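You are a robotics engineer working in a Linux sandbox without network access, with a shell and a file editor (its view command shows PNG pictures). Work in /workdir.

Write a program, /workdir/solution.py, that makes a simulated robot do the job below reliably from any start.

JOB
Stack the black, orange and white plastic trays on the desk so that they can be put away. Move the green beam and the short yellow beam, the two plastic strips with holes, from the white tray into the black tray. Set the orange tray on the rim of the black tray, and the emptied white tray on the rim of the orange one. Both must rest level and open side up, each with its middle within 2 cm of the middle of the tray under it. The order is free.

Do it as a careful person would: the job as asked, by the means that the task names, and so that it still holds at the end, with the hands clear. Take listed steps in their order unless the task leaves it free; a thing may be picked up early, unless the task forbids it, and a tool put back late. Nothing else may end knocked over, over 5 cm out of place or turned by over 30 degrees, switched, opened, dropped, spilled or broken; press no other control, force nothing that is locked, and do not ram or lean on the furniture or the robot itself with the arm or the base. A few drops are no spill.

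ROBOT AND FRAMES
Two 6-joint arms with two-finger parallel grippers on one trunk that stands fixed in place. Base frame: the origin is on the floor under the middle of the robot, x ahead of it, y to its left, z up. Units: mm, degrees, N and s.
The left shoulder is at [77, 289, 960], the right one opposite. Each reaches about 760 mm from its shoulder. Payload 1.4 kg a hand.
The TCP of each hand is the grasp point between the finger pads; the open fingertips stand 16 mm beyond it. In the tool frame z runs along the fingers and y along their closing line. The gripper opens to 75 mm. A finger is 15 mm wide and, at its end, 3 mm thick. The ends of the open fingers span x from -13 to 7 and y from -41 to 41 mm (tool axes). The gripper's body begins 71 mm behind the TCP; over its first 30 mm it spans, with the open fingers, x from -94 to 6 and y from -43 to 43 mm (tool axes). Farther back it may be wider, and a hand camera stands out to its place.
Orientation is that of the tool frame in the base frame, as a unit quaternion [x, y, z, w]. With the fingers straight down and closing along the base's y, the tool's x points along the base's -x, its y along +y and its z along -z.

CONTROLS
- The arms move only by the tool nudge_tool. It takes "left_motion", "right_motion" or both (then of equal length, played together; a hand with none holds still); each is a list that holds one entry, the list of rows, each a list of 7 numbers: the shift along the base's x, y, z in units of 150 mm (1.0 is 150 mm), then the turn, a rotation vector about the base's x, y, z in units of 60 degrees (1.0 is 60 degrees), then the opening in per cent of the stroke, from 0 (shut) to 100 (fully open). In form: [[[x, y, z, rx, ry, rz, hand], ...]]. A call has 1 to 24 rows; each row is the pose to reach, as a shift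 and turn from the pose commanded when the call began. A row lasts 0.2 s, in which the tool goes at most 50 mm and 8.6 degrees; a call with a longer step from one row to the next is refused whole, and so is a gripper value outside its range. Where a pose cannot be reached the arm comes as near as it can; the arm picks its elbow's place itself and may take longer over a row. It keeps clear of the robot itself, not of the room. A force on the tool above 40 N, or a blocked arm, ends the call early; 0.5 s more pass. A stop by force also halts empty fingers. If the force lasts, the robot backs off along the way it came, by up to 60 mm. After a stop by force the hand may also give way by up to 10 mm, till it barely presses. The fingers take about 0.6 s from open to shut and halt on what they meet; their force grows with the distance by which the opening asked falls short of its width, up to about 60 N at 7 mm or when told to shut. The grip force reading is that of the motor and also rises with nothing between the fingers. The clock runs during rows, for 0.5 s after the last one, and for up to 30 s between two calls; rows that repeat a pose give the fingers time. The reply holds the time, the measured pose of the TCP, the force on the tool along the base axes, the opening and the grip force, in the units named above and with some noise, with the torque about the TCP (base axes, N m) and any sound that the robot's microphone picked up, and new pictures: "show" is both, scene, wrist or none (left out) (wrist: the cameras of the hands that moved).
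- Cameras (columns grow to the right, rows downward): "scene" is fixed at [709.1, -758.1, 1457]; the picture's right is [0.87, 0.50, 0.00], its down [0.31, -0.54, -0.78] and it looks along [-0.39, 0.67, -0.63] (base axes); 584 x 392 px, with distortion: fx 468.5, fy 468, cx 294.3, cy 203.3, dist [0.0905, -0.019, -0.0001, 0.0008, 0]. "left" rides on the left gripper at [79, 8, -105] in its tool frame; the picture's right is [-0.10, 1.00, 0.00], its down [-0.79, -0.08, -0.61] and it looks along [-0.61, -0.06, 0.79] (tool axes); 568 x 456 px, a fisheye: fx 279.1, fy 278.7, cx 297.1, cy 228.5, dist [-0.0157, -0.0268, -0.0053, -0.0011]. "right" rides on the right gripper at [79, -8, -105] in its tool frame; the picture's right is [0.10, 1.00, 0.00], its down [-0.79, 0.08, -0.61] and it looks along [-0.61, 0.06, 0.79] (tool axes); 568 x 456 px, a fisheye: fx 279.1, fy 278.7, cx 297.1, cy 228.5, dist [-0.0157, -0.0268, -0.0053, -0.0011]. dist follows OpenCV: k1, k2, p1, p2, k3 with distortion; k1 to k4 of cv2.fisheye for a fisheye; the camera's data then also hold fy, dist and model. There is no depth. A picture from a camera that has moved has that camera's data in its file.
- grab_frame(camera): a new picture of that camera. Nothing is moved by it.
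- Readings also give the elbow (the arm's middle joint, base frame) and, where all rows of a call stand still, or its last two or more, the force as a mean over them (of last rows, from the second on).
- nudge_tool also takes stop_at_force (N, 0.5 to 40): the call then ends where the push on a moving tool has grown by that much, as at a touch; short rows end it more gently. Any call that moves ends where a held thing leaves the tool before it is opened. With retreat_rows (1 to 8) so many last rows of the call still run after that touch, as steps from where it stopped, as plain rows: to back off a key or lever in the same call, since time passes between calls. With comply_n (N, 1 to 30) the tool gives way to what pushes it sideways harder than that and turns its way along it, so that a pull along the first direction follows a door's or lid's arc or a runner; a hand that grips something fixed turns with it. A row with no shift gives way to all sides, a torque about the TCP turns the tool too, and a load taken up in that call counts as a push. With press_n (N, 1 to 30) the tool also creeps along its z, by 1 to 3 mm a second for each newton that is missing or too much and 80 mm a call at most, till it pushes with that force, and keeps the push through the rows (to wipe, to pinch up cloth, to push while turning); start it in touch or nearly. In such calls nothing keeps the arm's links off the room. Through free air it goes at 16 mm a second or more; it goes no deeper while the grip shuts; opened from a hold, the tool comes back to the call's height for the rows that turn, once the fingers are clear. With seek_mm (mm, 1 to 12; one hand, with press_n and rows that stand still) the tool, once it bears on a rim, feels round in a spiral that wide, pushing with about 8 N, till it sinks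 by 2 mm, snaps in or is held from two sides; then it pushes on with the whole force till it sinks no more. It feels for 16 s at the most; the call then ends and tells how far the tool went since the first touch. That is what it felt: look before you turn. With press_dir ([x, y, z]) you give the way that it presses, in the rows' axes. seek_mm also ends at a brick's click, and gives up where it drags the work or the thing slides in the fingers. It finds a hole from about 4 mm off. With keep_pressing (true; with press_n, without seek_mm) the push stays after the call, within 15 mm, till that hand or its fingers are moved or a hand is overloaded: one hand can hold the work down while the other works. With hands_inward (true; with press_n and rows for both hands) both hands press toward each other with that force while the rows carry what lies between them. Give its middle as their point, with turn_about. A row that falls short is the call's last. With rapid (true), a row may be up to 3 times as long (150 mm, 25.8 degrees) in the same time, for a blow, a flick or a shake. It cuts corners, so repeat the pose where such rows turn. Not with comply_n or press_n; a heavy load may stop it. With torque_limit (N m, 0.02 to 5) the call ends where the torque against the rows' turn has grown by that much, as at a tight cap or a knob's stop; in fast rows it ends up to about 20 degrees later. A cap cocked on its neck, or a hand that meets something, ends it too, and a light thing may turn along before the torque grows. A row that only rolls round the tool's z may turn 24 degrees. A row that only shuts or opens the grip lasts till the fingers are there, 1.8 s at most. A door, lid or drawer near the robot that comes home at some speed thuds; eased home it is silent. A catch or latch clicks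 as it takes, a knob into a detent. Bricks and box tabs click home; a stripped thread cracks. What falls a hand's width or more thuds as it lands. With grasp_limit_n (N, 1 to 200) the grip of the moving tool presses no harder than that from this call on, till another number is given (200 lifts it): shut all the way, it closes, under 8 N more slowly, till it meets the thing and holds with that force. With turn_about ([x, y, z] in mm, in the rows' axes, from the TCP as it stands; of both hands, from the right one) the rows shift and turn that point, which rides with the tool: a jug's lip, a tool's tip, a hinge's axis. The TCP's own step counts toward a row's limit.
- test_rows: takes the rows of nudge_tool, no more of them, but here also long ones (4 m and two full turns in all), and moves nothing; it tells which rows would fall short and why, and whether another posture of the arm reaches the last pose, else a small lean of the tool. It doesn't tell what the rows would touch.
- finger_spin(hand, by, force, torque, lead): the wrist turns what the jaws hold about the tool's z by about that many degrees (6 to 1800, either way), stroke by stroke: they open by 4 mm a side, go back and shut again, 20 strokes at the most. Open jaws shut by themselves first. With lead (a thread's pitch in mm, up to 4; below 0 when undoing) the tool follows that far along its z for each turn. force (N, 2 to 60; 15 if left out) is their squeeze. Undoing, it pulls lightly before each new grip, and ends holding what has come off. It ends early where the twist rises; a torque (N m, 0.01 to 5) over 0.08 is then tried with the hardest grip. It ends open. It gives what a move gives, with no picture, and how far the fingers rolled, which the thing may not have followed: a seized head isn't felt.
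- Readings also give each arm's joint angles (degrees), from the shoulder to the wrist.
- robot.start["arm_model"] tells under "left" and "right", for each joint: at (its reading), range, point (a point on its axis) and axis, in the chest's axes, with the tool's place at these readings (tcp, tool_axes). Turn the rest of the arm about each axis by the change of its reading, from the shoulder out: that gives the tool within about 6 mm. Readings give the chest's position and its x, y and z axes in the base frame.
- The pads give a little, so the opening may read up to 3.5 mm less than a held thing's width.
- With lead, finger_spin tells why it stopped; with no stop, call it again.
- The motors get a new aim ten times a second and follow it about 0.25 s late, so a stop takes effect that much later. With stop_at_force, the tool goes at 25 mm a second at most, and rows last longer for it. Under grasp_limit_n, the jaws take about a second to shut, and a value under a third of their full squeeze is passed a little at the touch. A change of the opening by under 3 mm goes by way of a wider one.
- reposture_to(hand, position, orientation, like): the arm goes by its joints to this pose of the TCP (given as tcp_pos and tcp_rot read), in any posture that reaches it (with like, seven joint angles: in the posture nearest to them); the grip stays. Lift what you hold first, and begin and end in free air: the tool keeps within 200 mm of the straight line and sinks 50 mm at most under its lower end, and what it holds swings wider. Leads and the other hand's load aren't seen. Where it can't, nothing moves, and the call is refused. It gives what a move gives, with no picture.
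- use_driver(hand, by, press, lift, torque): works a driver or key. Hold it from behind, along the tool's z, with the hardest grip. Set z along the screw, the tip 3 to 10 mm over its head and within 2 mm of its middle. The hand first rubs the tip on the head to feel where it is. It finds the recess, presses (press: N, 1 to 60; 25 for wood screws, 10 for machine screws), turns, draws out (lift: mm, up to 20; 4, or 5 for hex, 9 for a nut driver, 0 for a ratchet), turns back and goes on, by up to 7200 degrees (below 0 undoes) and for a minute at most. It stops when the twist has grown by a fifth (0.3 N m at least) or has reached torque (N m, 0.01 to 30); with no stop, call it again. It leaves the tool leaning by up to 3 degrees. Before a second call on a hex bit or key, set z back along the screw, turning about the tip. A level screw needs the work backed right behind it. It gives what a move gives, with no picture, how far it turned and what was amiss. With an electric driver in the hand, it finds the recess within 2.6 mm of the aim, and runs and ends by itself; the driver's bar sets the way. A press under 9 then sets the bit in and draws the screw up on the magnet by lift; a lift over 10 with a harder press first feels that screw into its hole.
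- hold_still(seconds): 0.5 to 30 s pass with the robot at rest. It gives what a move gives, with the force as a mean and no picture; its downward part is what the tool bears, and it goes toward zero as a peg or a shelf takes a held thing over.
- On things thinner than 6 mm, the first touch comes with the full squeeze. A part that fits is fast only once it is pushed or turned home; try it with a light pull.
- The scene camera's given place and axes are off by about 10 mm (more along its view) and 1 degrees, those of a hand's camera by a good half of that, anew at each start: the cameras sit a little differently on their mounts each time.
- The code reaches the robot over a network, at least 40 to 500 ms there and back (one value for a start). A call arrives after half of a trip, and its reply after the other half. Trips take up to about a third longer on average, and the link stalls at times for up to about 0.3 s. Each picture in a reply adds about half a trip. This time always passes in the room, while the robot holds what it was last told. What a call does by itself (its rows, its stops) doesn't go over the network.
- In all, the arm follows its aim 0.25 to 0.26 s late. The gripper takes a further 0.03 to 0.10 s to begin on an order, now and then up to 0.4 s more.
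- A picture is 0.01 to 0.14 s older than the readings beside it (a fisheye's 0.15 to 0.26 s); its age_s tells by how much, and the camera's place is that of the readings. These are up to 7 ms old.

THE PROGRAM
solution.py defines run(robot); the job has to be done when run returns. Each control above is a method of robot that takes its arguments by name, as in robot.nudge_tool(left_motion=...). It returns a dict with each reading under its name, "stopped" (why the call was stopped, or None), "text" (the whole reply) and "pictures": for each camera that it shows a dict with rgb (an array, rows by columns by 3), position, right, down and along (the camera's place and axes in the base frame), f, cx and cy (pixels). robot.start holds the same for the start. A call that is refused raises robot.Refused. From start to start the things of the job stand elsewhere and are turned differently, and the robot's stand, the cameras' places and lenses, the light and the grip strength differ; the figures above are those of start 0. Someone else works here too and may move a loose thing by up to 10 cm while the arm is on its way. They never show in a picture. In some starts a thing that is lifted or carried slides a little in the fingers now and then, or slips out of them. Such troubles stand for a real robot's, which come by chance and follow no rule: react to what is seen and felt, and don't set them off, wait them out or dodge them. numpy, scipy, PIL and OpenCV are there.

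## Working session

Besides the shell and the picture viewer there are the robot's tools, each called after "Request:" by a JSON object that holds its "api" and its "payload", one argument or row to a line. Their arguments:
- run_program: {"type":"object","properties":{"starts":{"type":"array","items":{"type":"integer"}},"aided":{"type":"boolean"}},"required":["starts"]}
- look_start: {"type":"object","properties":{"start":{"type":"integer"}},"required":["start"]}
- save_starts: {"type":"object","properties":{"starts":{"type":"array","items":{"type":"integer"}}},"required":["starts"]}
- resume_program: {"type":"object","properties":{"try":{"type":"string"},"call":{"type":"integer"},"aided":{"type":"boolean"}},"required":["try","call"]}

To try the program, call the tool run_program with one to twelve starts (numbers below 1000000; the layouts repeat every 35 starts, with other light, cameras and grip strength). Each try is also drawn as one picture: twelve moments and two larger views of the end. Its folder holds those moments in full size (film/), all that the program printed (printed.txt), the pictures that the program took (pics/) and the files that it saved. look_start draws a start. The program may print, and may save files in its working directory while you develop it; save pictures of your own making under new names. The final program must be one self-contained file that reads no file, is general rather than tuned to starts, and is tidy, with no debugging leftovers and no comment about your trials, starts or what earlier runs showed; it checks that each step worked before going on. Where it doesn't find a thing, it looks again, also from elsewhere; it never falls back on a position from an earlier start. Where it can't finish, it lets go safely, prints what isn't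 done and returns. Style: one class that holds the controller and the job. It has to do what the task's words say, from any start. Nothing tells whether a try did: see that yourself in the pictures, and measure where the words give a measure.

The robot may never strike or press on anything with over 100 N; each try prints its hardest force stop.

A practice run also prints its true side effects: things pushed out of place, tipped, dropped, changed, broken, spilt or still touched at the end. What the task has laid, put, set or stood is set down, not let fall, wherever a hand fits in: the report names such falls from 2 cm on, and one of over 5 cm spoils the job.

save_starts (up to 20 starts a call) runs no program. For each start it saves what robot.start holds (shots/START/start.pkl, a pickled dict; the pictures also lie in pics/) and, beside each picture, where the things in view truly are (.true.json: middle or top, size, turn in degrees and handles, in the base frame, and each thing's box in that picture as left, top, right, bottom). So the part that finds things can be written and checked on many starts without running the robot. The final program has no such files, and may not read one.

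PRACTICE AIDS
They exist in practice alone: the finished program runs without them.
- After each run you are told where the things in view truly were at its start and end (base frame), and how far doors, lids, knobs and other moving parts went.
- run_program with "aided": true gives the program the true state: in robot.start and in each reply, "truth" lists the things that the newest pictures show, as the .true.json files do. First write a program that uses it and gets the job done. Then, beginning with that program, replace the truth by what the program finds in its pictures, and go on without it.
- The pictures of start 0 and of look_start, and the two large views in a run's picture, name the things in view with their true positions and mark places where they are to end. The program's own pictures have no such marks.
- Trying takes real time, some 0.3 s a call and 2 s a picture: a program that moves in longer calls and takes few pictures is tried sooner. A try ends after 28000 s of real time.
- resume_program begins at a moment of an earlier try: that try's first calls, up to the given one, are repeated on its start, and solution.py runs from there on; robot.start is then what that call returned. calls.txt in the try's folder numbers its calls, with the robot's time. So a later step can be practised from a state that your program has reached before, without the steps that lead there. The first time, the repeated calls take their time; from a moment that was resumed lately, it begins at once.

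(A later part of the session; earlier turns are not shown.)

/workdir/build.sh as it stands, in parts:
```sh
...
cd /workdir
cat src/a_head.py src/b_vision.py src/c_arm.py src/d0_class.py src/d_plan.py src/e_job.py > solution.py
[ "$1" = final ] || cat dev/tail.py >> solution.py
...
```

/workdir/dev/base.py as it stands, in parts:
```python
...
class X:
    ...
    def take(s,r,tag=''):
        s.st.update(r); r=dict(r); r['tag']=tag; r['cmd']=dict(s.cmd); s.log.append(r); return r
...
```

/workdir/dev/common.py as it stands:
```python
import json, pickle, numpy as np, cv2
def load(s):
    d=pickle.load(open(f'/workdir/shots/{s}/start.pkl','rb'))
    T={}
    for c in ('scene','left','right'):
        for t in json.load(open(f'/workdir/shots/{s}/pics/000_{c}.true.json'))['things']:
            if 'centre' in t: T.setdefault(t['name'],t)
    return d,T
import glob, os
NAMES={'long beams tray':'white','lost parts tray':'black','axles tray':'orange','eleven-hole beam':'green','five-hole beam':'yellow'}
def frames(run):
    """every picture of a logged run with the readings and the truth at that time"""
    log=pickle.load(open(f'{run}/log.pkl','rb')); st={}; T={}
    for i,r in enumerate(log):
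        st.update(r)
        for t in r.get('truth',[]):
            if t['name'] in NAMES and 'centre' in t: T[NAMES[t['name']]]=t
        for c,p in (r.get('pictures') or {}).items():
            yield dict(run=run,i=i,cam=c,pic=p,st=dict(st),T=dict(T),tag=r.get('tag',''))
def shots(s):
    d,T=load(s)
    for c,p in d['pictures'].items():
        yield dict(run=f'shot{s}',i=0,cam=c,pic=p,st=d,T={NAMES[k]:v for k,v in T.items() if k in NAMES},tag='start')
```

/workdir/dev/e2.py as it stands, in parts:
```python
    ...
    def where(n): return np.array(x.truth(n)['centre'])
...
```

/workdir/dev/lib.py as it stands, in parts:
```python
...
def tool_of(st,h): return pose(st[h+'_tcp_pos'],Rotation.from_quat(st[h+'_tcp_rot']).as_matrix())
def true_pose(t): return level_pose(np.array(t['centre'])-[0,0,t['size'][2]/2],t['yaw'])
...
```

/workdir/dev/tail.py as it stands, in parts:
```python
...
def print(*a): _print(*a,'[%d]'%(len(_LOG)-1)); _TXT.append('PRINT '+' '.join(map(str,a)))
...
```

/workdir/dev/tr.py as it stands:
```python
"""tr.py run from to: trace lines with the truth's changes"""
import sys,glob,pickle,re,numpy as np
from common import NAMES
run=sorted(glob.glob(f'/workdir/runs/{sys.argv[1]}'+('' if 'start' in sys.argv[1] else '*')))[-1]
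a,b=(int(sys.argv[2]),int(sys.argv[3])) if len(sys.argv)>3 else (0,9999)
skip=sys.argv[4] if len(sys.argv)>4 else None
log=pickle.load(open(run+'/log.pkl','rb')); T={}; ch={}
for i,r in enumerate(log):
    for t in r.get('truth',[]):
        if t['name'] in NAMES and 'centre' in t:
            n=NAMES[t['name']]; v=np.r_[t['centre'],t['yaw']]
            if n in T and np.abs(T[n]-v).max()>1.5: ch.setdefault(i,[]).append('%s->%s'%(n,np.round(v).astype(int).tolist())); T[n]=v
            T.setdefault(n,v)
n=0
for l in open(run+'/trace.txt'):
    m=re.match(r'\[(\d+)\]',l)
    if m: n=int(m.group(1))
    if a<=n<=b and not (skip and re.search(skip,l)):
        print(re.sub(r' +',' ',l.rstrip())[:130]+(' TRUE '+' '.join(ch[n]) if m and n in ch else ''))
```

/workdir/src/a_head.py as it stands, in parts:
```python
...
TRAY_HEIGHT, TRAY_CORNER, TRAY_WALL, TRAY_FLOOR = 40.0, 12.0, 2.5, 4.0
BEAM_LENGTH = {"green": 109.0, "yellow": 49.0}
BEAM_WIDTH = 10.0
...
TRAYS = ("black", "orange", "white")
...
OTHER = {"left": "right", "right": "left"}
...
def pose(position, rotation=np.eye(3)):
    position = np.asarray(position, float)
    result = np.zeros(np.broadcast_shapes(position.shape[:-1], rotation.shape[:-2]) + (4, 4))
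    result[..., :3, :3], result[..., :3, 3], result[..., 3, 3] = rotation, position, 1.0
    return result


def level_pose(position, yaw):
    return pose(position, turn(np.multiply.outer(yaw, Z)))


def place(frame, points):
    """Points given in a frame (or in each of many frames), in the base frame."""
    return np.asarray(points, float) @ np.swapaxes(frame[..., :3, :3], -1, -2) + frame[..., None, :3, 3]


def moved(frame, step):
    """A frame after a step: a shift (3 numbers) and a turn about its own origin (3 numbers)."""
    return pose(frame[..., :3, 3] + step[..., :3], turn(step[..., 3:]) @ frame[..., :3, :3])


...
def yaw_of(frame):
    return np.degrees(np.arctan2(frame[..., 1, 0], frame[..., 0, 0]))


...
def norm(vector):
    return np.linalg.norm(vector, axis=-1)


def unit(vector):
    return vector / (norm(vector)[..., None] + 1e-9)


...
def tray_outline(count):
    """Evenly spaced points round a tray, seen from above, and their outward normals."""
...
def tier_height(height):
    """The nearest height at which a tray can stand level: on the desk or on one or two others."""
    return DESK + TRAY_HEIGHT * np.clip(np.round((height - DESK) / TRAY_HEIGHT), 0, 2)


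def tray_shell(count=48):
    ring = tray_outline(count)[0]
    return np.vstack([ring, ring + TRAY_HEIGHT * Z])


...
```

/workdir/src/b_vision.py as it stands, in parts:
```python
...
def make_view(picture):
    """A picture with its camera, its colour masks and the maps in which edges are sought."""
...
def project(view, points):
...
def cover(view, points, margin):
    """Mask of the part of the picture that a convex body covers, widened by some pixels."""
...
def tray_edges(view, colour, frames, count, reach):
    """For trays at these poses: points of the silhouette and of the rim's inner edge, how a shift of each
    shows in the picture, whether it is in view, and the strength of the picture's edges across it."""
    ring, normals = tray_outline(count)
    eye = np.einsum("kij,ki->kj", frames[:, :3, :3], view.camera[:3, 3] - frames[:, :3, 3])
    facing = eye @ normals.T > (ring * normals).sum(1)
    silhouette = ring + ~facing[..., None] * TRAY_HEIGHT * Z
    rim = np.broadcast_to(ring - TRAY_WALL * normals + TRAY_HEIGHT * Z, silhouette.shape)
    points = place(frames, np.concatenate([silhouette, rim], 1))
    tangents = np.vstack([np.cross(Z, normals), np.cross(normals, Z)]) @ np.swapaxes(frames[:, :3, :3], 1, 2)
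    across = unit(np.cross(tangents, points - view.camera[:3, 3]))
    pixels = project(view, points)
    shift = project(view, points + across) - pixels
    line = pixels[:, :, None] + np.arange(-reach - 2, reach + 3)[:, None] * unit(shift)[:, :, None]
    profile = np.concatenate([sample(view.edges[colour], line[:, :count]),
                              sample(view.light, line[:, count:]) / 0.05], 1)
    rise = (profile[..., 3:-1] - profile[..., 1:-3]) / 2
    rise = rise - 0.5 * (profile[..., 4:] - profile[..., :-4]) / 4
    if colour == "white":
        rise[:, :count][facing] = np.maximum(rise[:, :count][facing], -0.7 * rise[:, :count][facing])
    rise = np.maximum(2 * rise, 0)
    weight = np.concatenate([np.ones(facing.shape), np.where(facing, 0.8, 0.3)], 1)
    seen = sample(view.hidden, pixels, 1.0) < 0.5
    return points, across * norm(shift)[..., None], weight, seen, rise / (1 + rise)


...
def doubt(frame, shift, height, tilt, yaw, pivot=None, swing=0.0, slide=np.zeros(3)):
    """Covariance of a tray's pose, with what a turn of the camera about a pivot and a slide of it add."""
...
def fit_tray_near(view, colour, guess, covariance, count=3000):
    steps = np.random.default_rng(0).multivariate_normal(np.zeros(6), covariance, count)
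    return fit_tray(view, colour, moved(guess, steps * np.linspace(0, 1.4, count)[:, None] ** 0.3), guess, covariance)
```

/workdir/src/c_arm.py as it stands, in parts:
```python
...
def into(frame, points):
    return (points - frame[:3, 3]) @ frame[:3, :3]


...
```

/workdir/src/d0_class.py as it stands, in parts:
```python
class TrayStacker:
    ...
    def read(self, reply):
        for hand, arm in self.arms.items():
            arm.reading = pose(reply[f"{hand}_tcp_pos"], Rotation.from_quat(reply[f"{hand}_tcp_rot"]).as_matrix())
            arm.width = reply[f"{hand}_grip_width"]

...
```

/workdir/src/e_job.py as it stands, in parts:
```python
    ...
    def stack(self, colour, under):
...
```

Request:
{"api": "run_program", "payload": {
  "starts": [1,3,5],
  "aided": true
}}

```text
start 1: the program ran to its end; ended at 203 s after 90 calls; force stops 0; side effects: none; picture: runs/008_start1/film.png
truly, at the start (base frame, mm): eleven-hole beam middle [550.0, -230.0, 749.0], turned -90.0 degrees; lost parts tray top [531.0, 82.0, 743.0], turned 168.0 degrees; five-hole beam middle [505.0, -230.0, 749.0], turned -90.0 degrees; axles tray middle [574.0, 322.0, 760.0], turned -90.0 degrees; lost parts tray middle [531.0, 82.0, 760.0], turned 168.0 degrees; long beams tray middle [530.0, -230.0, 760.0], turned -90.0 degrees; main keyboard first control key middle [437.0, -519.0, 757.0], slid to -0.0 (shut 0.0, open 4.0); main keyboard first system key middle [443.0, -542.0, 757.0], slid to -0.0 (shut 0.0, open 4.0); main keyboard first shift key middle [458.0, -523.0, 757.0], slid to -0.0 (shut 0.0, open 4.0); main keyboard first alt key middle [450.0, -565.0, 757.0], slid to -0.0 (shut 0.0, open 4.0); main keyboard letter z key middle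 [466.0, -553.0, 757.0], slid to -0.0 (shut 0.0, open 4.0); main keyboard caps lock key middle [475.0, -513.0, 757.0], slid to -0.0 (shut 0.0, open 4.0); main keyboard letter a key middle [482.0, -539.0, 757.0], slid to -0.0 (shut 0.0, open 4.0); main keyboard letter x key middle [471.0, -571.0, 757.0], slid to -0.0 (shut 0.0, open 4.0); main keyboard tab key middle [492.0, -506.0, 757.0], slid to -0.0 (shut 0.0, open 4.0); main keyboard letter s key middle [487.0, -557.0, 757.0], slid to -0.0 (shut 0.0, open 4.0)
truly, at the end (base frame, mm): axles tray middle [534.0, 93.0, 800.0], turned -102.0 degrees; lost parts tray middle [529.0, 84.0, 760.0], turned 168.0 degrees; long beams tray middle [535.0, 95.0, 840.0], turned -9.0 degrees; main keyboard first control key middle [437.0, -519.0, 757.0], slid to -0.0 (shut 0.0, open 4.0); main keyboard first shift key middle [458.0, -523.0, 757.0], slid to -0.0 (shut 0.0, open 4.0); main keyboard caps lock key middle [475.0, -513.0, 757.0], slid to -0.0 (shut 0.0, open 4.0); main keyboard tab key middle [492.0, -506.0, 757.0], slid to -0.0 (shut 0.0, open 4.0); main keyboard first system key middle [443.0, -542.0, 757.0], slid to -0.0 (shut 0.0, open 4.0); main keyboard grave key middle [509.0, -496.0, 757.0], slid to -0.0 (shut 0.0, open 4.0); red ball middle [570.0, -418.0, 766.0], turned -90.0 degrees; main keyboard letter a key middle [482.0, -539.0, 757.0], slid to -0.0 (shut 0.0, open 4.0); main keyboard escape key middle [535.0, -489.0, 757.0], slid to -0.0 (shut 0.0, open 4.0); main keyboard letter z key middle [466.0, -553.0, 757.0], slid to -0.0 (shut 0.0, open 4.0); main keyboard letter q key middle [499.0, -529.0, 757.0], slid to -0.0 (shut 0.0, open 4.0); main keyboard digit one key middle [514.0, -514.0, 757.0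], slid to -0.0 (shut 0.0, open 4.0); main keyboard first alt key middle [450.0, -565.0, 757.0], slid to -0.0 (shut 0.0, open 4.0)
truly, parts that move: main keyboard first control key slides from 0 (shut) to 4 (open) mm: -0 at the start, -0 to -0 on the way, -0 at the end; main keyboard first system key slides from 0 (shut) to 4 (open) mm: -0 at the start, -0 to -0 on the way, -0 at the end; main keyboard first shift key slides from 0 (shut) to 4 (open) mm: -0 at the start, -0 to -0 on the way, -0 at the end; main keyboard first alt key slides from 0 (shut) to 4 (open) mm: -0 at the start, -0 to -0 on the way, -0 at the end; main keyboard letter z key slides from 0 (shut) to 4 (open) mm: -0 at the start, -0 to -0 on the way, -0 at the end; main keyboard caps lock key slides from 0 (shut) to 4 (open) mm: -0 at the start, -0 to -0 on the way, -0 at the end; main keyboard letter a key slides from 0 (shut) to 4 (open) mm: -0 at the start, -0 to -0 on the way, -0 at the end; main keyboard letter x key slides from 0 (shut) to 4 (open) mm: -0 at the start, -0 to -0 on the way, -0 at the end
done [90]

start 3: the program ran to its end; ended at 446 s after 168 calls; force stops 0; side effects: none; picture: runs/008_start3/film.png
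truly, at the start (base frame, mm): eleven-hole beam middle [550.0, -180.0, 749.0], turned -90.0 degrees; lost parts tray top [605.0, 94.0, 743.0], turned 23.0 degrees; five-hole beam middle [505.0, -180.0, 749.0], turned -90.0 degrees; axles tray middle [481.0, 404.0, 760.0], turned -90.0 degrees; lost parts tray middle [605.0, 94.0, 760.0], turned 23.0 degrees; long beams tray middle [530.0, -180.0, 760.0], turned -90.0 degrees; main keyboard first control key middle [437.0, -469.0, 757.0], slid to -0.0 (shut 0.0, open 4.0); main keyboard first system key middle [443.0, -492.0, 757.0], slid to -0.0 (shut 0.0, open 4.0); main keyboard first shift key middle [458.0, -473.0, 757.0], slid to -0.0 (shut 0.0, open 4.0); main keyboard first alt key middle [450.0, -515.0, 757.0], slid to -0.0 (shut 0.0, open 4.0); main keyboard caps lock key middle [475.0, -463.0, 757.0], slid to -0.0 (shut 0.0, open 4.0); main keyboard letter z key middle [466.0, -503.0, 757.0], slid to -0.0 (shut 0.0, open 4.0); main keyboard letter a key middle [482.0, -489.0, 757.0], slid to -0.0 (shut 0.0, open 4.0); main keyboard letter x key middle [471.0, -521.0, 757.0], slid to -0.0 (shut 0.0, open 4.0); main keyboard tab key middle [492.0, -456.0, 757.0], slid to -0.0 (shut 0.0, open 4.0); main keyboard letter s key middle [487.0, -507.0, 757.0], slid to -0.0 (shut 0.0, open 4.0)
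truly, at the end (base frame, mm): eleven-hole beam middle [592.0, 78.0, 749.0], turned -131.0 degrees; lost parts tray top [606.0, 94.0, 743.0], turned 23.0 degrees; five-hole beam middle [559.0, 93.0, 749.0], turned -146.0 degrees; axles tray middle [606.0, 82.0, 800.0], turned -61.0 degrees; lost parts tray middle [606.0, 94.0, 760.0], turned 23.0 degrees; long beams tray middle [644.0, 102.0, 840.0], turned -127.0 degrees; main keyboard first control key middle [437.0, -469.0, 757.0], slid to -0.0 (shut 0.0, open 4.0); main keyboard first shift key middle [458.0, -473.0, 757.0], slid to -0.0 (shut 0.0, open 4.0); main keyboard first system key middle [443.0, -492.0, 757.0], slid to -0.0 (shut 0.0, open 4.0); main keyboard caps lock key middle [475.0, -463.0, 757.0], slid to -0.0 (shut 0.0, open 4.0); main keyboard tab key middle [492.0, -456.0, 757.0], slid to -0.0 (shut 0.0, open 4.0); main keyboard grave key middle [509.0, -446.0, 757.0], slid to -0.0 (shut 0.0, open 4.0); main keyboard first alt key middle [450.0, -515.0, 757.0], slid to -0.0 (shut 0.0, open 4.0); main keyboard letter z key middle [466.0, -503.0, 757.0], slid to -0.0 (shut 0.0, open 4.0); main keyboard letter a key middle [482.0, -489.0, 757.0], slid to -0.0 (shut 0.0, open 4.0); main keyboard letter q key middle [499.0, -479.0, 757.0], slid to -0.0 (shut 0.0, open 4.0)
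truly, parts that move: main keyboard first control key slides from 0 (shut) to 4 (open) mm: -0 at the start, -0 to -0 on the way, -0 at the end; main keyboard first system key slides from 0 (shut) to 4 (open) mm: -0 at the start, -0 to -0 on the way, -0 at the end; main keyboard first shift key slides from 0 (shut) to 4 (open) mm: -0 at the start, -0 to -0 on the way, -0 at the end; main keyboard first alt key slides from 0 (shut) to 4 (open) mm: -0 at the start, -0 to -0 on the way, -0 at the end; main keyboard caps lock key slides from 0 (shut) to 4 (open) mm: -0 at the start, -0 to -0 on the way, -0 at the end; main keyboard letter z key slides from 0 (shut) to 4 (open) mm: -0 at the start, -0 to -0 on the way, -0 at the end; main keyboard letter a key slides from 0 (shut) to 4 (open) mm: -0 at the start, -0 to -0 on the way, -0 at the end; main keyboard letter x key slides from 0 (shut) to 4 (open) mm: -0 at the start, -0 to -0 on the way, -0 at the end
the green beam is not where it was [21]
the yellow beam is not where it was [41]
the orange tray is not where it was [94]
the black tray is not where it was [101]
the green beam is not to be seen [109]
the green beam is not to be seen [115]
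the green beam is not to be seen [122]
the green beam is not to be seen [128]
the green beam is not to be seen [134]
the green beam is not to be seen [140]
the green beam is not to be seen [147]
the green beam is not to be seen [153]
the green beam is not to be seen [159]
the green beam is not to be seen [165]
the green beam is not in the black tray; the yellow beam is not in the black tray; the orange tray is not on the black one; the white tray is not on the orange one [168]

start 5: the program ran to its end; ended at 233 s after 86 calls; force stops 0; side effects: none; picture: runs/008_start5/film.png
truly, at the start (base frame, mm): eleven-hole beam middle [500.0, -180.0, 749.0], turned -90.0 degrees; lost parts tray top [455.0, 66.0, 743.0], turned -176.0 degrees; five-hole beam middle [455.0, -180.0, 749.0], turned -90.0 degrees; axles tray middle [405.0, 277.0, 760.0], turned -90.0 degrees; lost parts tray middle [455.0, 66.0, 760.0], turned -176.0 degrees; long beams tray middle [480.0, -180.0, 760.0], turned -90.0 degrees; main keyboard first system key middle [393.0, -492.0, 757.0], slid to -0.0 (shut 0.0, open 4.0); main keyboard first control key middle [387.0, -469.0, 757.0], slid to -0.0 (shut 0.0, open 4.0); main keyboard first alt key middle [400.0, -515.0, 757.0], slid to -0.0 (shut 0.0, open 4.0); main keyboard first shift key middle [408.0, -473.0, 757.0], slid to -0.0 (shut 0.0, open 4.0); main keyboard letter z key middle [416.0, -503.0, 757.0], slid to -0.0 (shut 0.0, open 4.0); main keyboard letter x key middle [422.0, -521.0, 757.0], slid to -0.0 (shut 0.0, open 4.0); main keyboard letter c key middle [427.0, -539.0, 757.0], slid to -0.0 (shut 0.0, open 4.0); main keyboard letter a key middle [432.0, -489.0, 757.0], slid to -0.0 (shut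 0.0, open 4.0); main keyboard caps lock key middle [425.0, -463.0, 757.0], slid to -0.0 (shut 0.0, open 4.0); main keyboard letter s key middle [437.0, -507.0, 757.0], slid to -0.0 (shut 0.0, open 4.0)
truly, at the end (base frame, mm): eleven-hole beam middle [427.0, 68.0, 749.0], turned -132.0 degrees; lost parts tray top [458.0, 67.0, 743.0], turned -176.0 degrees; axles tray middle [466.0, 75.0, 800.0], turned -87.0 degrees; lost parts tray middle [458.0, 67.0, 760.0], turned -176.0 degrees; long beams tray middle [462.0, 77.0, 840.0], turned -154.0 degrees; main keyboard first control key middle [387.0, -469.0, 757.0], slid to -0.0 (shut 0.0, open 4.0); main keyboard first shift key middle [408.0, -473.0, 757.0], slid to -0.0 (shut 0.0, open 4.0); main keyboard caps lock key middle [425.0, -463.0, 757.0], slid to -0.0 (shut 0.0, open 4.0); main keyboard tab key middle [442.0, -456.0, 757.0], slid to -0.0 (shut 0.0, open 4.0); main keyboard first system key middle [393.0, -492.0, 757.0], slid to -0.0 (shut 0.0, open 4.0); main keyboard grave key middle [459.0, -446.0, 757.0], slid to -0.0 (shut 0.0, open 4.0); main keyboard letter a key middle [432.0, -489.0, 757.0], slid to -0.0 (shut 0.0, open 4.0); main keyboard letter q key middle [449.0, -479.0, 757.0], slid to -0.0 (shut 0.0, open 4.0); main keyboard letter z key middle [416.0, -503.0, 757.0], slid to -0.0 (shut 0.0, open 4.0); main keyboard digit one key middle [465.0, -464.0, 757.0], slid to -0.0 (shut 0.0, open 4.0); main keyboard first alt key middle [400.0, -515.0, 757.0], slid to -0.0 (shut 0.0, open 4.0)
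truly, parts that move: main keyboard first system key slides from 0 (shut) to 4 (open) mm: -0 at the start, -0 to -0 on the way, -0 at the end; main keyboard first control key slides from 0 (shut) to 4 (open) mm: -0 at the start, -0 to -0 on the way, -0 at the end; main keyboard first alt key slides from 0 (shut) to 4 (open) mm: -0 at the start, -0 to -0 on the way, -0 at the end; main keyboard first shift key slides from 0 (shut) to 4 (open) mm: -0 at the start, -0 to -0 on the way, -0 at the end; main keyboard letter z key slides from 0 (shut) to 4 (open) mm: -0 at the start, -0 to -0 on the way, -0 at the end; main keyboard letter x key slides from 0 (shut) to 4 (open) mm: -0 at the start, -0 to -0 on the way, -0 at the end; main keyboard letter c key slides from 0 (shut) to 4 (open) mm: -0 at the start, -0 to -0 on the way, -0 at the end; main keyboard letter a key slides from 0 (shut) to 4 (open) mm: -0 at the start, -0 to -0 on the way, -0 at the end
done [86]
```

```bash
cd /workdir/dev; python3 tr.py 008_start3 84 103 "miss|ball"|cut -c1-150; echo;  python3 tr.py 008_start1 52 66 "miss|ball|look"|cut -c1-150
```

```text
[84] look right
 fit white 0.61 0.87 [621.1 70.7 822.7 60. ] tilt 1.1 [1. 2.2 1.2 0.6 0.5 0.5]
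 fit white 0.61 0.87 [621.1 70.4 822.8 60. ] tilt 1.1 [1. 2.3 1.2 0.7 0.5 0.5]
 fit orange 0.50 0.39 [617.8 69.9 779.5 119. ] tilt 0.2 [1.1 1.5 1.4 0.6 0.5 1.1]
 fit orange 0.50 0.38 [617.8 70.9 779.8 118. ] tilt 0.2 [1.8 2.4 1.7 0.6 0.6 1.6]
 held 0.61 [ 3.4 0.7 2.7 -0.3 -1. 0.3]
[85] t=189.7 left rows=2 p=[635.7, 168.9, 860.9] F=[-5.9, 0.8, 1.5] w=26.4
[86] t=191.6 left rows=6 p=[638.4, 167.4, 926.4] F=[-0.9, -0.1, -2.1] w=26.4
[87] t=195.4 left rows=16 p=[326.5, 346.8, 953.5] F=[3.1, -0.3, 1.3] w=74.6
[88] look right
 fit white 0.64 1.00 [620.8 71. 822.1 60.4] tilt 1.1 [0.7 1.6 0.9 0.4 0.4 0.5]
 fit white 0.64 1.00 [620.8 71. 822.1 60.4] tilt 1.1 [0.8 1.7 0.9 0.4 0.4 0.5]
 fit orange 0.50 0.38 [617.8 69.7 779.5 118.9] tilt 0.2 [1.2 1.5 1.3 0.6 0.6 1.1]
 fit orange 0.50 0.38 [617.8 69.5 779.6 118.9] tilt 0.2 [1.7 2.4 1.7 0.7 0.6 1.5]
 plan left orange black [51.1 63.7 31. ] [180. 25.3 0. ] 10.05
 plan right orange black [-93.8 26.5 31. ] [-90. 46. 0.] 15.76
[89] t=203.4 left rows=15 p=[544.5, 112.8, 956.3] F=[-10.9, 6.2, -3.5] w=74.6
[90] look left
 fit orange 0.44 0.36 [610.9 70. 779.1 117.1] tilt 2.3 [2.3 1. 6. 1.1 1.2 0.7]
 fit orange 0.44 0.36 [610.3 69.8 781.6 117.1] tilt 2.7 [2.4 1. 6.4 1.1 1.2 0.7]
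 register orange True [601.2 72. 780. 117.9] twist [-2.9 2.2 9.2] shift [ 0. 0. -15.6]
 fit black 0.33 0.19 [600.9 89.5 739.9 22.2] tilt 0.1 [1.3 2. 2. 0.7 0.7 1.2]
 fit black 0.37 0.23 [608.6 108.9 740.1 21.2] tilt 0.0 [1.4 1.9 2. 0.7 0.7 1.5]
 fit white 0.39 0.99 [604.7 79.2 819.5 59.6] tilt 0.0 [0.8 0.8 1.5 0.6 0.6 0.4]
 fit white 0.39 0.99 [604.5 79.3 819.7 59.5] tilt 0.1 [0.9 0.8 1.5 0.6 0.6 0.4]
 plan left orange black [93.8 29. 31. ] [-90. 30.6 0. ] 3.19
[91] t=209.0 left rows=9 p=[533.1, 141.6, 877.0] F=[0.3, -1.1, 2.1] w=35.9
[92] t=212.8 right rows=8 p=[551.4, -22.4, 944.2] F=[-5.4, -3.9, -1.1] w=75.0
[93] look right
 fit black 0.46 0.28 [622. 82.6 734.7 20.3] tilt 2.6 [2.4 3.8 6.2 1.5 1.3 1.2]
 fit black 0.45 0.27 [620.7 80.7 739.1 20.2] tilt 2.6 [2.7 4.1 7.9 1.8 1.4 1.3]
 register black True [609.3 97. 740. 21.2] twist [-0.5 1.2 0.3] shift [ 6.4 -10.7 -0.1]
[94] look left
 fit orange 0.23 0.43 [604.8 73.6 777.2 118.2] tilt 2.0 [2.4 1.2 5.2 0.8 1.3 0.5]
 fit orange 0.26 0.36 [631.5 87.9 781.4 117.1] tilt 0.6 [3.5 1.8 5.3 1.2 1.8 0.8]
 register orange False [601.2 72. 780. 117.9] twist [-2.9 2.2 9.2] shift [ 0. 0. -15.6]
PRINT the orange tray is not where it was
[95] look scene
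[96] t=216.4 left rows=5 p=[533.4, 141.6, 916.4] F=[0.2, -0.4, -1.8] w=35.9
 plan left orange black [93.8 29. 31. ] [-90. 30.6 0. ] 3.19
 plan right orange black [93.8 29. 31. ] [-90. 46. -0.] 7.11
[97] t=220.3 left rows=6 p=[542.3, 117.7, 947.3] F=[-5.2, 1.1, -1.1] w=74.6
[98] look left
 fit orange 0.38 0.41 [602.6 74.4 780.2 117.7] tilt 0.8 [2.1 1. 5.9 1. 1.1 0.6]
 fit orange 0.38 0.41 [602.6 74.4 780.2 117.7] tilt 0.8 [2.1 1. 6.2 1. 1.2 0.6]
 register orange True [600.7 74.8 780. 117.8] twist [-3.2 2.9 9.3] shift [ 0. 0. -14.9]
 fit black 0.38 0.25 [601.4 88.4 739.9 21.6] tilt 0.1 [1.1 1.7 2. 0.7 0.7 1. ]
 fit black 0.38 0.25 [601.3 88.4 739.9 21.7] tilt 0.1 [1.1 1.9 2. 0.7 0.7 1.2]
 fit white 0.40 0.96 [604.2 82.4 819.8 60. ] tilt 0.2 [0.8 0.9 1.5 0.6 0.7 0.5]
 fit white 0.40 0.96 [604. 82.5 820.2 60. ] tilt 0.1 [0.8 0.9 1.5 0.6 0.7 0.5]
 plan left orange black [93.8 29. 31. ] [-90. 28.3 -0. ] 2.89
[99] t=225.1 left rows=8 p=[530.7, 143.0, 874.1] F=[4.6, -1.0, 2.1] w=35.5
[100] t=227.7 right rows=4 p=[548.3, -34.9, 947.3] F=[6.1, 2.3, 1.2] w=75.0
[101] look right
 fit black 0.45 0.24 [612.1 94.4 744. 21.1] tilt 1.6 [2. 4.3 6. 1.6 1.2 1.2]
 fit black 0.44 0.24 [613. 95.6 740.4 20.8] tilt 1.0 [2.4 4.8 7.8 1.9 1.4 1.4]
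 register black False [601.4 88.4 740. 21.6] twist [-0.5 1.2 0.3] shift [ 6.4 -10.7 -0.1]
PRINT the black tray is not where it was
[102] look scene
[103] t=230.5 left rows=5 p=[530.6, 145.1, 915.2] F=[-1.0, 0.3, -2.4] w=35.5

[52] t=130.1 left rows=12 p=[459.5, 101.2, 825.9] F=[-4.1, 1.9, 0.1] w=2.3 TRUE orange->[521, 84, 825, -102]
 fit orange 0.60 0.72 [519. 85.6 806.4 78.1] tilt 1.1 [0.7 1.4 0.8 0.4 0.6 0.6]
 fit black 0.53 0.43 [527.1 88.9 741.5 167.6] tilt 0.4 [0.9 1.2 1.3 0.7 0.6 0.7]
 fit black 0.53 0.43 [527.9 90.7 740.2 167.8] tilt 0.1 [1.1 1.7 1.6 0.7 0.6 0.7]
 held 0.60 [-8.1 -3.3 26.4 0.1 -1.1 0.5]
[54] t=132.8 left rows=4 p=[467.0, 106.3, 809.5] F=[-5.4, 1.2, 0.1] w=2.3 TRUE orange->[527, 87, 807, -103]
 fit orange 0.62 0.74 [525. 89.1 787.5 77.1] tilt 0.6 [0.7 1.5 1. 0.4 0.7 0.6]
 fit black 0.55 0.46 [527.7 90.2 740.6 167.8] tilt 0.2 [0.7 1.1 1.1 0.7 0.6 0.7]
 fit black 0.55 0.46 [528. 91.1 740. 167.8] tilt 0.1 [0.8 1.3 1.2 0.7 0.6 0.8]
 held 0.62 [-2.6 -1.2 7.5 0.6 -0.1 -0.7]
[56] t=135.2 left rows=4 p=[467.8, 106.8, 802.6] F=[-3.6, 0.6, 2.3] w=2.3 TRUE orange->[528, 88, 800, -102]
 fit orange 0.60 0.74 [523.7 86.2 783.7 77.4] tilt 0.5 [0.7 1.5 0.9 0.5 0.8 0.5]
 fit orange 0.60 0.74 [523.7 86. 783.9 77.5] tilt 0.5 [0.7 1.5 0.9 0.5 0.8 0.6]
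 fit black 0.55 0.46 [528. 90.8 740.3 167.9] tilt 0.1 [0.7 1.1 1.1 0.7 0.6 0.7]
 fit black 0.55 0.46 [528.1 91.1 740. 167.8] tilt 0.1 [0.8 1.3 1.2 0.7 0.6 0.8]
 held 0.60 [-4.3 -4.5 3.7 -0.3 0.3 -0.4]
[58] t=137.8 left rows=3 p=[471.5, 110.4, 808.3] F=[-0.5, -0.3, -3.1] w=2.3 TRUE orange->[532, 92, 805, -102]
 fit orange 0.59 0.73 [527.4 90. 788.8 77.6] tilt 0.1 [0.7 1.5 0.9 0.5 0.8 0.6]
 fit orange 0.59 0.73 [527.4 89.9 788.8 77.6] tilt 0.1 [0.7 1.6 1. 0.5 0.8 0.6]
 fit black 0.56 0.48 [528. 91. 740.1 167.8] tilt 0.1 [0.6 1.1 1. 0.7 0.6 0.7]
 fit black 0.56 0.48 [528. 91. 740.1 167.8] tilt 0.1 [0.7 1.3 1.1 0.7 0.6 0.8]
 held 0.59 [-0.6 -1. 8.8 -0. 0.1 -0.3]
[60] t=140.7 left rows=4 p=[472.8, 111.0, 802.6] F=[0.0, 0.0, 2.9] w=2.3 TRUE orange->[533, 93, 800, -102]
 fit orange 0.58 0.73 [528.8 90.3 784. 77.9] tilt 0.3 [0.7 1.6 1. 0.5 0.8 0.6]
 fit orange 0.58 0.73 [528.8 90.4 784. 77.9] tilt 0.3 [0.7 1.6 1. 0.5 0.8 0.6]
 fit black 0.61 0.57 [528. 91.3 739.8 167.8] tilt 0.1 [0.5 1. 0.7 0.6 0.6 0.6]
 fit black 0.61 0.57 [528. 91.4 739.7 167.8] tilt 0.0 [0.5 1.2 0.8 0.6 0.6 0.6]
 held 0.58 [ 0.8 -0.9 4. -0.3 -0. 0. ]
[62] t=143.1 left rows=2 p=[473.0, 111.3, 799.3] F=[-0.2, 0.3, 1.5] w=26.4
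[63] t=144.7 left rows=5 p=[476.5, 110.5, 852.5] F=[1.9, -0.5, -1.7] w=26.4
[64] t=149.2 left rows=19 p=[330.6, 347.4, 922.6] F=[3.6, -0.6, 0.7] w=74.9
 fit orange 0.63 0.95 [531.6 95.1 780.7 78. ] tilt 0.4 [0.5 1.3 0.8 0.4 0.5 0.5]
 fit black 0.63 0.61 [527.9 91.3 739.9 167.8] tilt 0.1 [0.5 1. 0.7 0.6 0.6 0.6]
 plan left white orange [59. 63.7 31. ] [180. 46. 0.] 61.33
 plan right white orange [93.8 14. 31. ] [-90. 32.4 0. ] 3.03
[66] t=154.2 right rows=9 p=[503.5, -218.0, 882.7] F=[0.8, 1.1, 1.5] w=74.8
```

```bash
cd /workdir/dev; cat > cal1.py <<'E'
"""collect edge measurements of resting trays in hand pictures"""
from lib import *
out=[]
for run in sorted(glob.glob('/workdir/runs/00[678]*')):
    log=pickle.load(open(run+'/log.pkl','rb'))
    for f in frames(run):
        r=log[f['i']]
        if f['cam']=='scene' or not r.get('fits'): continue
        v=make_view(f['pic']); col,P,cam,sc,hid=max(r['fits'],key=lambda x:x[3])
        if sc<0.52: continue
        T={k:true_pose(t) for k,t in f['T'].items() if k in TRAYS}
        rest={k:t for k,t in T.items() if abs(t[2,3]-tier_height(t[2,3]))<0.6}
        if col not in rest: continue
        h=f['cam']; o=OTHER[h]
        if min(f['st'][h+'_grip_width'],f['st'][o+'_grip_width'])<4: continue
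        Tt=rest[col]
        if abs((yaw_of(P)-yaw_of(Tt)+180)%360-180)>90: Tt=Tt@level_pose([0,0,0],180.)
        if norm(P[:3,3]-Tt[:3,3])>35: continue
        v.camera=Tt@np.linalg.inv(P)@cam
        base=v.hidden|np.unpackbits(hid)[:v.hidden.size].reshape(v.hidden.shape)*0
        tool=v.camera@np.linalg.inv(cam)@tool_of(f['st'],h)
        hid0=np.minimum.reduce([np.unpackbits(x[4])[:v.hidden.size].reshape(v.hidden.shape) for x in r['fits']])
        rec=[]
        for k,t in rest.items():
            v.hidden=hid0.copy()
            for k2,t2 in T.items():
                if t2[2,3]>t[2,3]+8: v.hidden|=cover(v,place(t2,tray_shell()),5)
            if norm(t[:3,3]-v.camera[:3,3])>480 or v.camera[2,3]<t[2,3]+65: continue
            fit=fit_tray_near(v,k,t,doubt(t,4,3,1,1),200)
            if not fit or fit.score<0.45 or fit.in_view<0.3: continue
            N=72; pts,shows,w,seen,st=tray_edges(v,k,fit.pose[None],N,3)
            pts,shows,w,seen,st=pts[0],shows[0],w[0],seen[0],st[0]
            b=st[:,1:-1].argmax(1)+1; i=np.arange(len(b)); a0,a1,a2=st[i,b-1],st[i,b],st[i,b+1]
            gap=b-3+np.clip(.5*(a2-a0)/(2*a1-a0-a2+1e-6),-.5,.5); ok=seen&(a1>=a0)&(a1>=a2)&(a1>0.3)
            px=project(v,pts); n=unit(project(v,pts+unit(shows))-px)
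            loc=into(fit.pose,pts); flip=abs((yaw_of(fit.pose)-yaw_of(t)+180)%360-180)>90; assert not flip
            nor=np.vstack([tray_outline(N)[1]]*2); facing=np.r_[loc[:N,2],loc[:N,2]]<1
            cls=(np.arange(2*N)>=N)*2+facing   # 0 far rim outer,1 bottom,2 far inner,3 near inner
            rec.append(dict(col=k,T=t,loc=loc[ok],nor=nor[ok],cls=cls[ok],m=(px+gap[:,None]*n)[ok],n=n[ok],w=(w*a1**2)[ok]))
        if rec: out.append(dict(run=run,i=f['i'],view=SimpleNamespace(camera=v.camera,focal=v.focal,centre=v.centre,dist=v.dist,fisheye=True),trays=rec))
pickle.dump(out,open('/tmp/cal.pkl','wb')); print(len(out),np.bincount([len(o['trays']) for o in out]))
E
python3 cal1.py
cat > cal2.py <<'E'
from lib import *
D=pickle.load(open('/tmp/cal.pkl','rb'))
names=[f'px {c} {k}' for c in TRAYS for k in ('far-out','bottom','far-in','near-in')]+['mm far-out','mm bottom out','mm bottom up','mm inner','mm rim up','focal%']
def resid(o,cam,g):
    v=SimpleNamespace(**vars(o['view'])); v.camera=moved(v.camera,cam); v.focal=v.focal*(1+g[17]/100); R=[];W=[]
    for t in o['trays']:
        c=t['cls']; p=t['loc']+t['nor']*np.array([g[12],g[13],g[15],g[15]])[c][:,None]+np.outer(np.array([g[16],g[14],g[16],g[16]])[c],Z)
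        R.append(((project(v,place(t['T'],p))-t['m'])*t['n']).sum(1)+g[TRAYS.index(t['col'])*4+c]); W.append(t['w'])
    return np.concatenate(R),np.concatenate(W)
def solve(free,prior):
    g=np.zeros(18); cams=[np.zeros(6) for o in D]
    for it in range(7):
        H=np.diag(1/prior**2+1e9*(~free)); b=-H@g; rr=[]; loc=[]
        for o,cam in zip(D,cams):
            r,w=resid(o,cam,g); w=w/(1+(r/(2. if it<2 else .7))**2)
            A=np.stack([(resid(o,cam+1e-2*e,g)[0]-r)/1e-2 for e in np.eye(6)],1); B=np.stack([(resid(o,cam,g+1e-2*e)[0]-r)/1e-2 for e in np.eye(18)],1)
            AA=np.linalg.inv(A.T*w@A+1e-4*np.eye(6)); AB=A.T*w@B; Ar=A.T*w@r
            H+=B.T*w@B-AB.T@AA@AB; b-=B.T*w@r-AB.T@AA@Ar; loc.append((AA,AB,Ar)); rr.append(np.abs(r))
        d=np.linalg.solve(H,b); g=g+d; cams=[c-AA@(Ar+AB@d) for c,(AA,AB,Ar) in zip(cams,loc)]
    print('mean |r| %.3f'%np.minimum(np.concatenate(rr),2).mean()); return g
pr=np.r_[[1.]*12,[3.]*5,1.]
solve(np.zeros(18,bool),pr)
for free in (np.r_[[0]*12,1,1,1,1,1,0],np.r_[[1]*17,0],np.ones(18)):
    g=solve(free.astype(bool),pr); print('; '.join('%s %.2f'%(n,x) for n,x,f in zip(names,g,free) if f))
E
python3 cal2.py
```

```text
157 [ 0 64 79 14]
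mean |r| 0.760
mean |r| 0.676
mm far-out -1.55; mm bottom out -1.30; mm bottom up 1.31; mm inner -0.86; mm rim up -1.33
mean |r| 0.497
px black far-out 0.66; px black bottom 1.47; px black far-in 0.07; px black near-in -0.94; px orange far-out 0.25; px orange bottom 1.31; px orange far-in 0.28; px orange near-in -0.74; px white far-out -1.27; px white bottom 0.69; px white far-in -0.50; px white near-in -0.57; mm far-out -1.19; mm bottom out -0.54; mm bottom up 1.09; mm inner -0.27; mm rim up -1.08
mean |r| 0.497
px black far-out 0.59; px black bottom 1.45; px black far-in 0.14; px black near-in -0.91; px orange far-out 0.18; px orange bottom 1.29; px orange far-in 0.36; px orange near-in -0.72; px white far-out -1.32; px white bottom 0.65; px white far-in -0.44; px white near-in -0.53; mm far-out -1.26; mm bottom out -0.58; mm bottom up 1.10; mm inner -0.34; mm rim up -1.09; focal% -0.11
```

```bash
cd /workdir && python3 - <<'E'
p='src/b_vision.py'; s=open(p).read()
s=s.replace('''    silhouette = ring + ~facing[..., None] * TRAY_HEIGHT * Z
    rim = np.broadcast_to(ring - TRAY_WALL * normals + TRAY_HEIGHT * Z, silhouette.shape)
''','''    silhouette = ring - ROUNDING * normals + np.where(facing, ROUNDING, TRAY_HEIGHT - ROUNDING)[..., None] * Z
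    rim = np.broadcast_to(ring - TRAY_WALL * normals + (TRAY_HEIGHT - ROUNDING) * Z, silhouette.shape)
''')
s=s.replace('''    line = pixels[:, :, None] + np.arange(-reach - 2, reach + 3)[:, None] * unit(shift)[:, :, None]
''','''    bleed = np.take(EDGE_BLEED[colour], np.concatenate([facing, 2 + facing], 1))
    line = pixels[:, :, None] + (bleed[..., None] + np.arange(-reach - 2, reach + 3))[..., None] * unit(shift)[:, :, None]
''')
open(p,'w').write(s)
p='src/a_head.py'; s=open(p).read()
s=s.replace('''BEAM_LENGTH =''','''ROUNDING = 1.0                                # of a tray's edges
BEAM_LENGTH =''',1)
s=s.replace('''STACK =''','''# Pixels by which blur and shade shift the outer rim, the foot and the far and near inner rim in a picture.
EDGE_BLEED = {"white": (-1.1, 0.4, -0.4, -0.5), "orange": (0.4, 1.0, 0.4, -0.7), "black": (0.8, 1.2, 0.2, -0.9)}
STACK =''',1)
open(p,'w').write(s)
E
cd dev; cat > cal3.py <<'E'
"""relative error of stacked trays, as measured in hand pictures"""
from lib import *
import lib
def one(f,log):
    r=log[f['i']]; v=make_view(f['pic']); col,P,cam,sc,hid=max(r['fits'],key=lambda x:x[3])
    T={k:true_pose(t) for k,t in f['T'].items() if k in TRAYS}
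    if len(T)<3: return
    up='white' if T['white'][2,3]>815 else 'orange'; un=dict(STACK)[up]
    if abs(T[up][2,3]-T[un][2,3]-40)>1.2 or col not in (up,un) or not any(x[0]==up for x in r['fits']): return
    v.camera=cam; hid0=np.minimum.reduce([np.unpackbits(x[4])[:v.hidden.size].reshape(v.hidden.shape) for x in r['fits']])
    g=[x[1] for x in r['fits'] if x[0]==up][0]
    if norm(g[:3,3]-cam[:3,3])>450: return
    v.hidden=hid0; a=fit_tray_near(v,up,g,doubt(g,6,6,3,2),500)
    if not a or a.score<0.5: return
    Tu=T[up] if abs((yaw_of(g)-yaw_of(T[up])+180)%360-180)<90 else T[up]@level_pose([0,0,0],180.)
    v.camera=Tu@np.linalg.inv(a.pose)@cam; v.hidden=hid0|cover(v,place(Tu,tray_shell()),3)
    b=fit_tray_near(v,un,T[un],doubt(T[un],8,1,0.5,3),800); c=fit_tray_near(v,un,T[un],doubt(T[un],8,8,2,3),800)
    if not b or not c or b.in_view<0.25: return
    d=Tu[:3,3]-v.camera[:3,3]; al=unit(d*[1,1,0]); R=np.array([al,np.cross(Z,al),Z])
    return np.r_[R@(b.pose[:3,3]-T[un][:3,3]),R@(c.pose[:3,3]-T[un][:3,3]),np.degrees(np.arcsin(-unit(d)[2])),b.score*100,b.in_view*100],up
for new in (0,1):
    if not new: keep=(ROUNDING,dict(EDGE_BLEED)); lib.ROUNDING=0.; lib.EDGE_BLEED.update({k:(0,0,0,0) for k in TRAYS})
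    else: lib.ROUNDING=keep[0]; lib.EDGE_BLEED.update(keep[1])
    E={'orange':[],'white':[]}
    for run in sorted(glob.glob('/workdir/runs/'+(sys.argv[1] if len(sys.argv)>1 else '00[678]')+'*')):
        log=pickle.load(open(run+'/log.pkl','rb'))
        for f in frames(run):
            if f['cam']!='scene' and log[f['i']].get('fits'):
                e=one(f,log)
                if e: E[e[1]].append(e[0])
    for k,e in E.items(): e=np.array(e); print(new,k,len(e),'mean',e.mean(0),'sd',e.std(0),'max',norm(e[:,:2]).max())
E
python3 cal3.py
```

```text
0 orange 16 mean [ 1.9  0.2 -0.2  4.2 -0.  -1.5 35.8 52.1 40.3] sd [ 2.8  2.   0.2  2.7  2.2  1.4  5.9  6.3 10.3] max 6.861560709405523
0 white 18 mean [-1.6 -0.2 -0.3  0.1 -0.1 -1.2 29.5 52.4 45.1] sd [ 1.4  1.7  0.2  2.3  1.7  1.1  6.8  4.3 10.8] max 3.997174827359416
1 orange 16 mean [ 0.6  0.3  0.2  1.1  0.1 -0.3 35.9 54.8 40.3] sd [ 1.8  1.5  0.4  2.3  1.4  1.5  5.7  6.7 10.9] max 4.622124534959379
1 white 19 mean [ 0.1 -0.3 -0.3 -0.5 -0.4  0.1 30.1 54.1 43.8] sd [ 1.   1.5  0.4  2.3  1.7  1.2  7.3  5.7 10.7] max 3.5595930697549605
```

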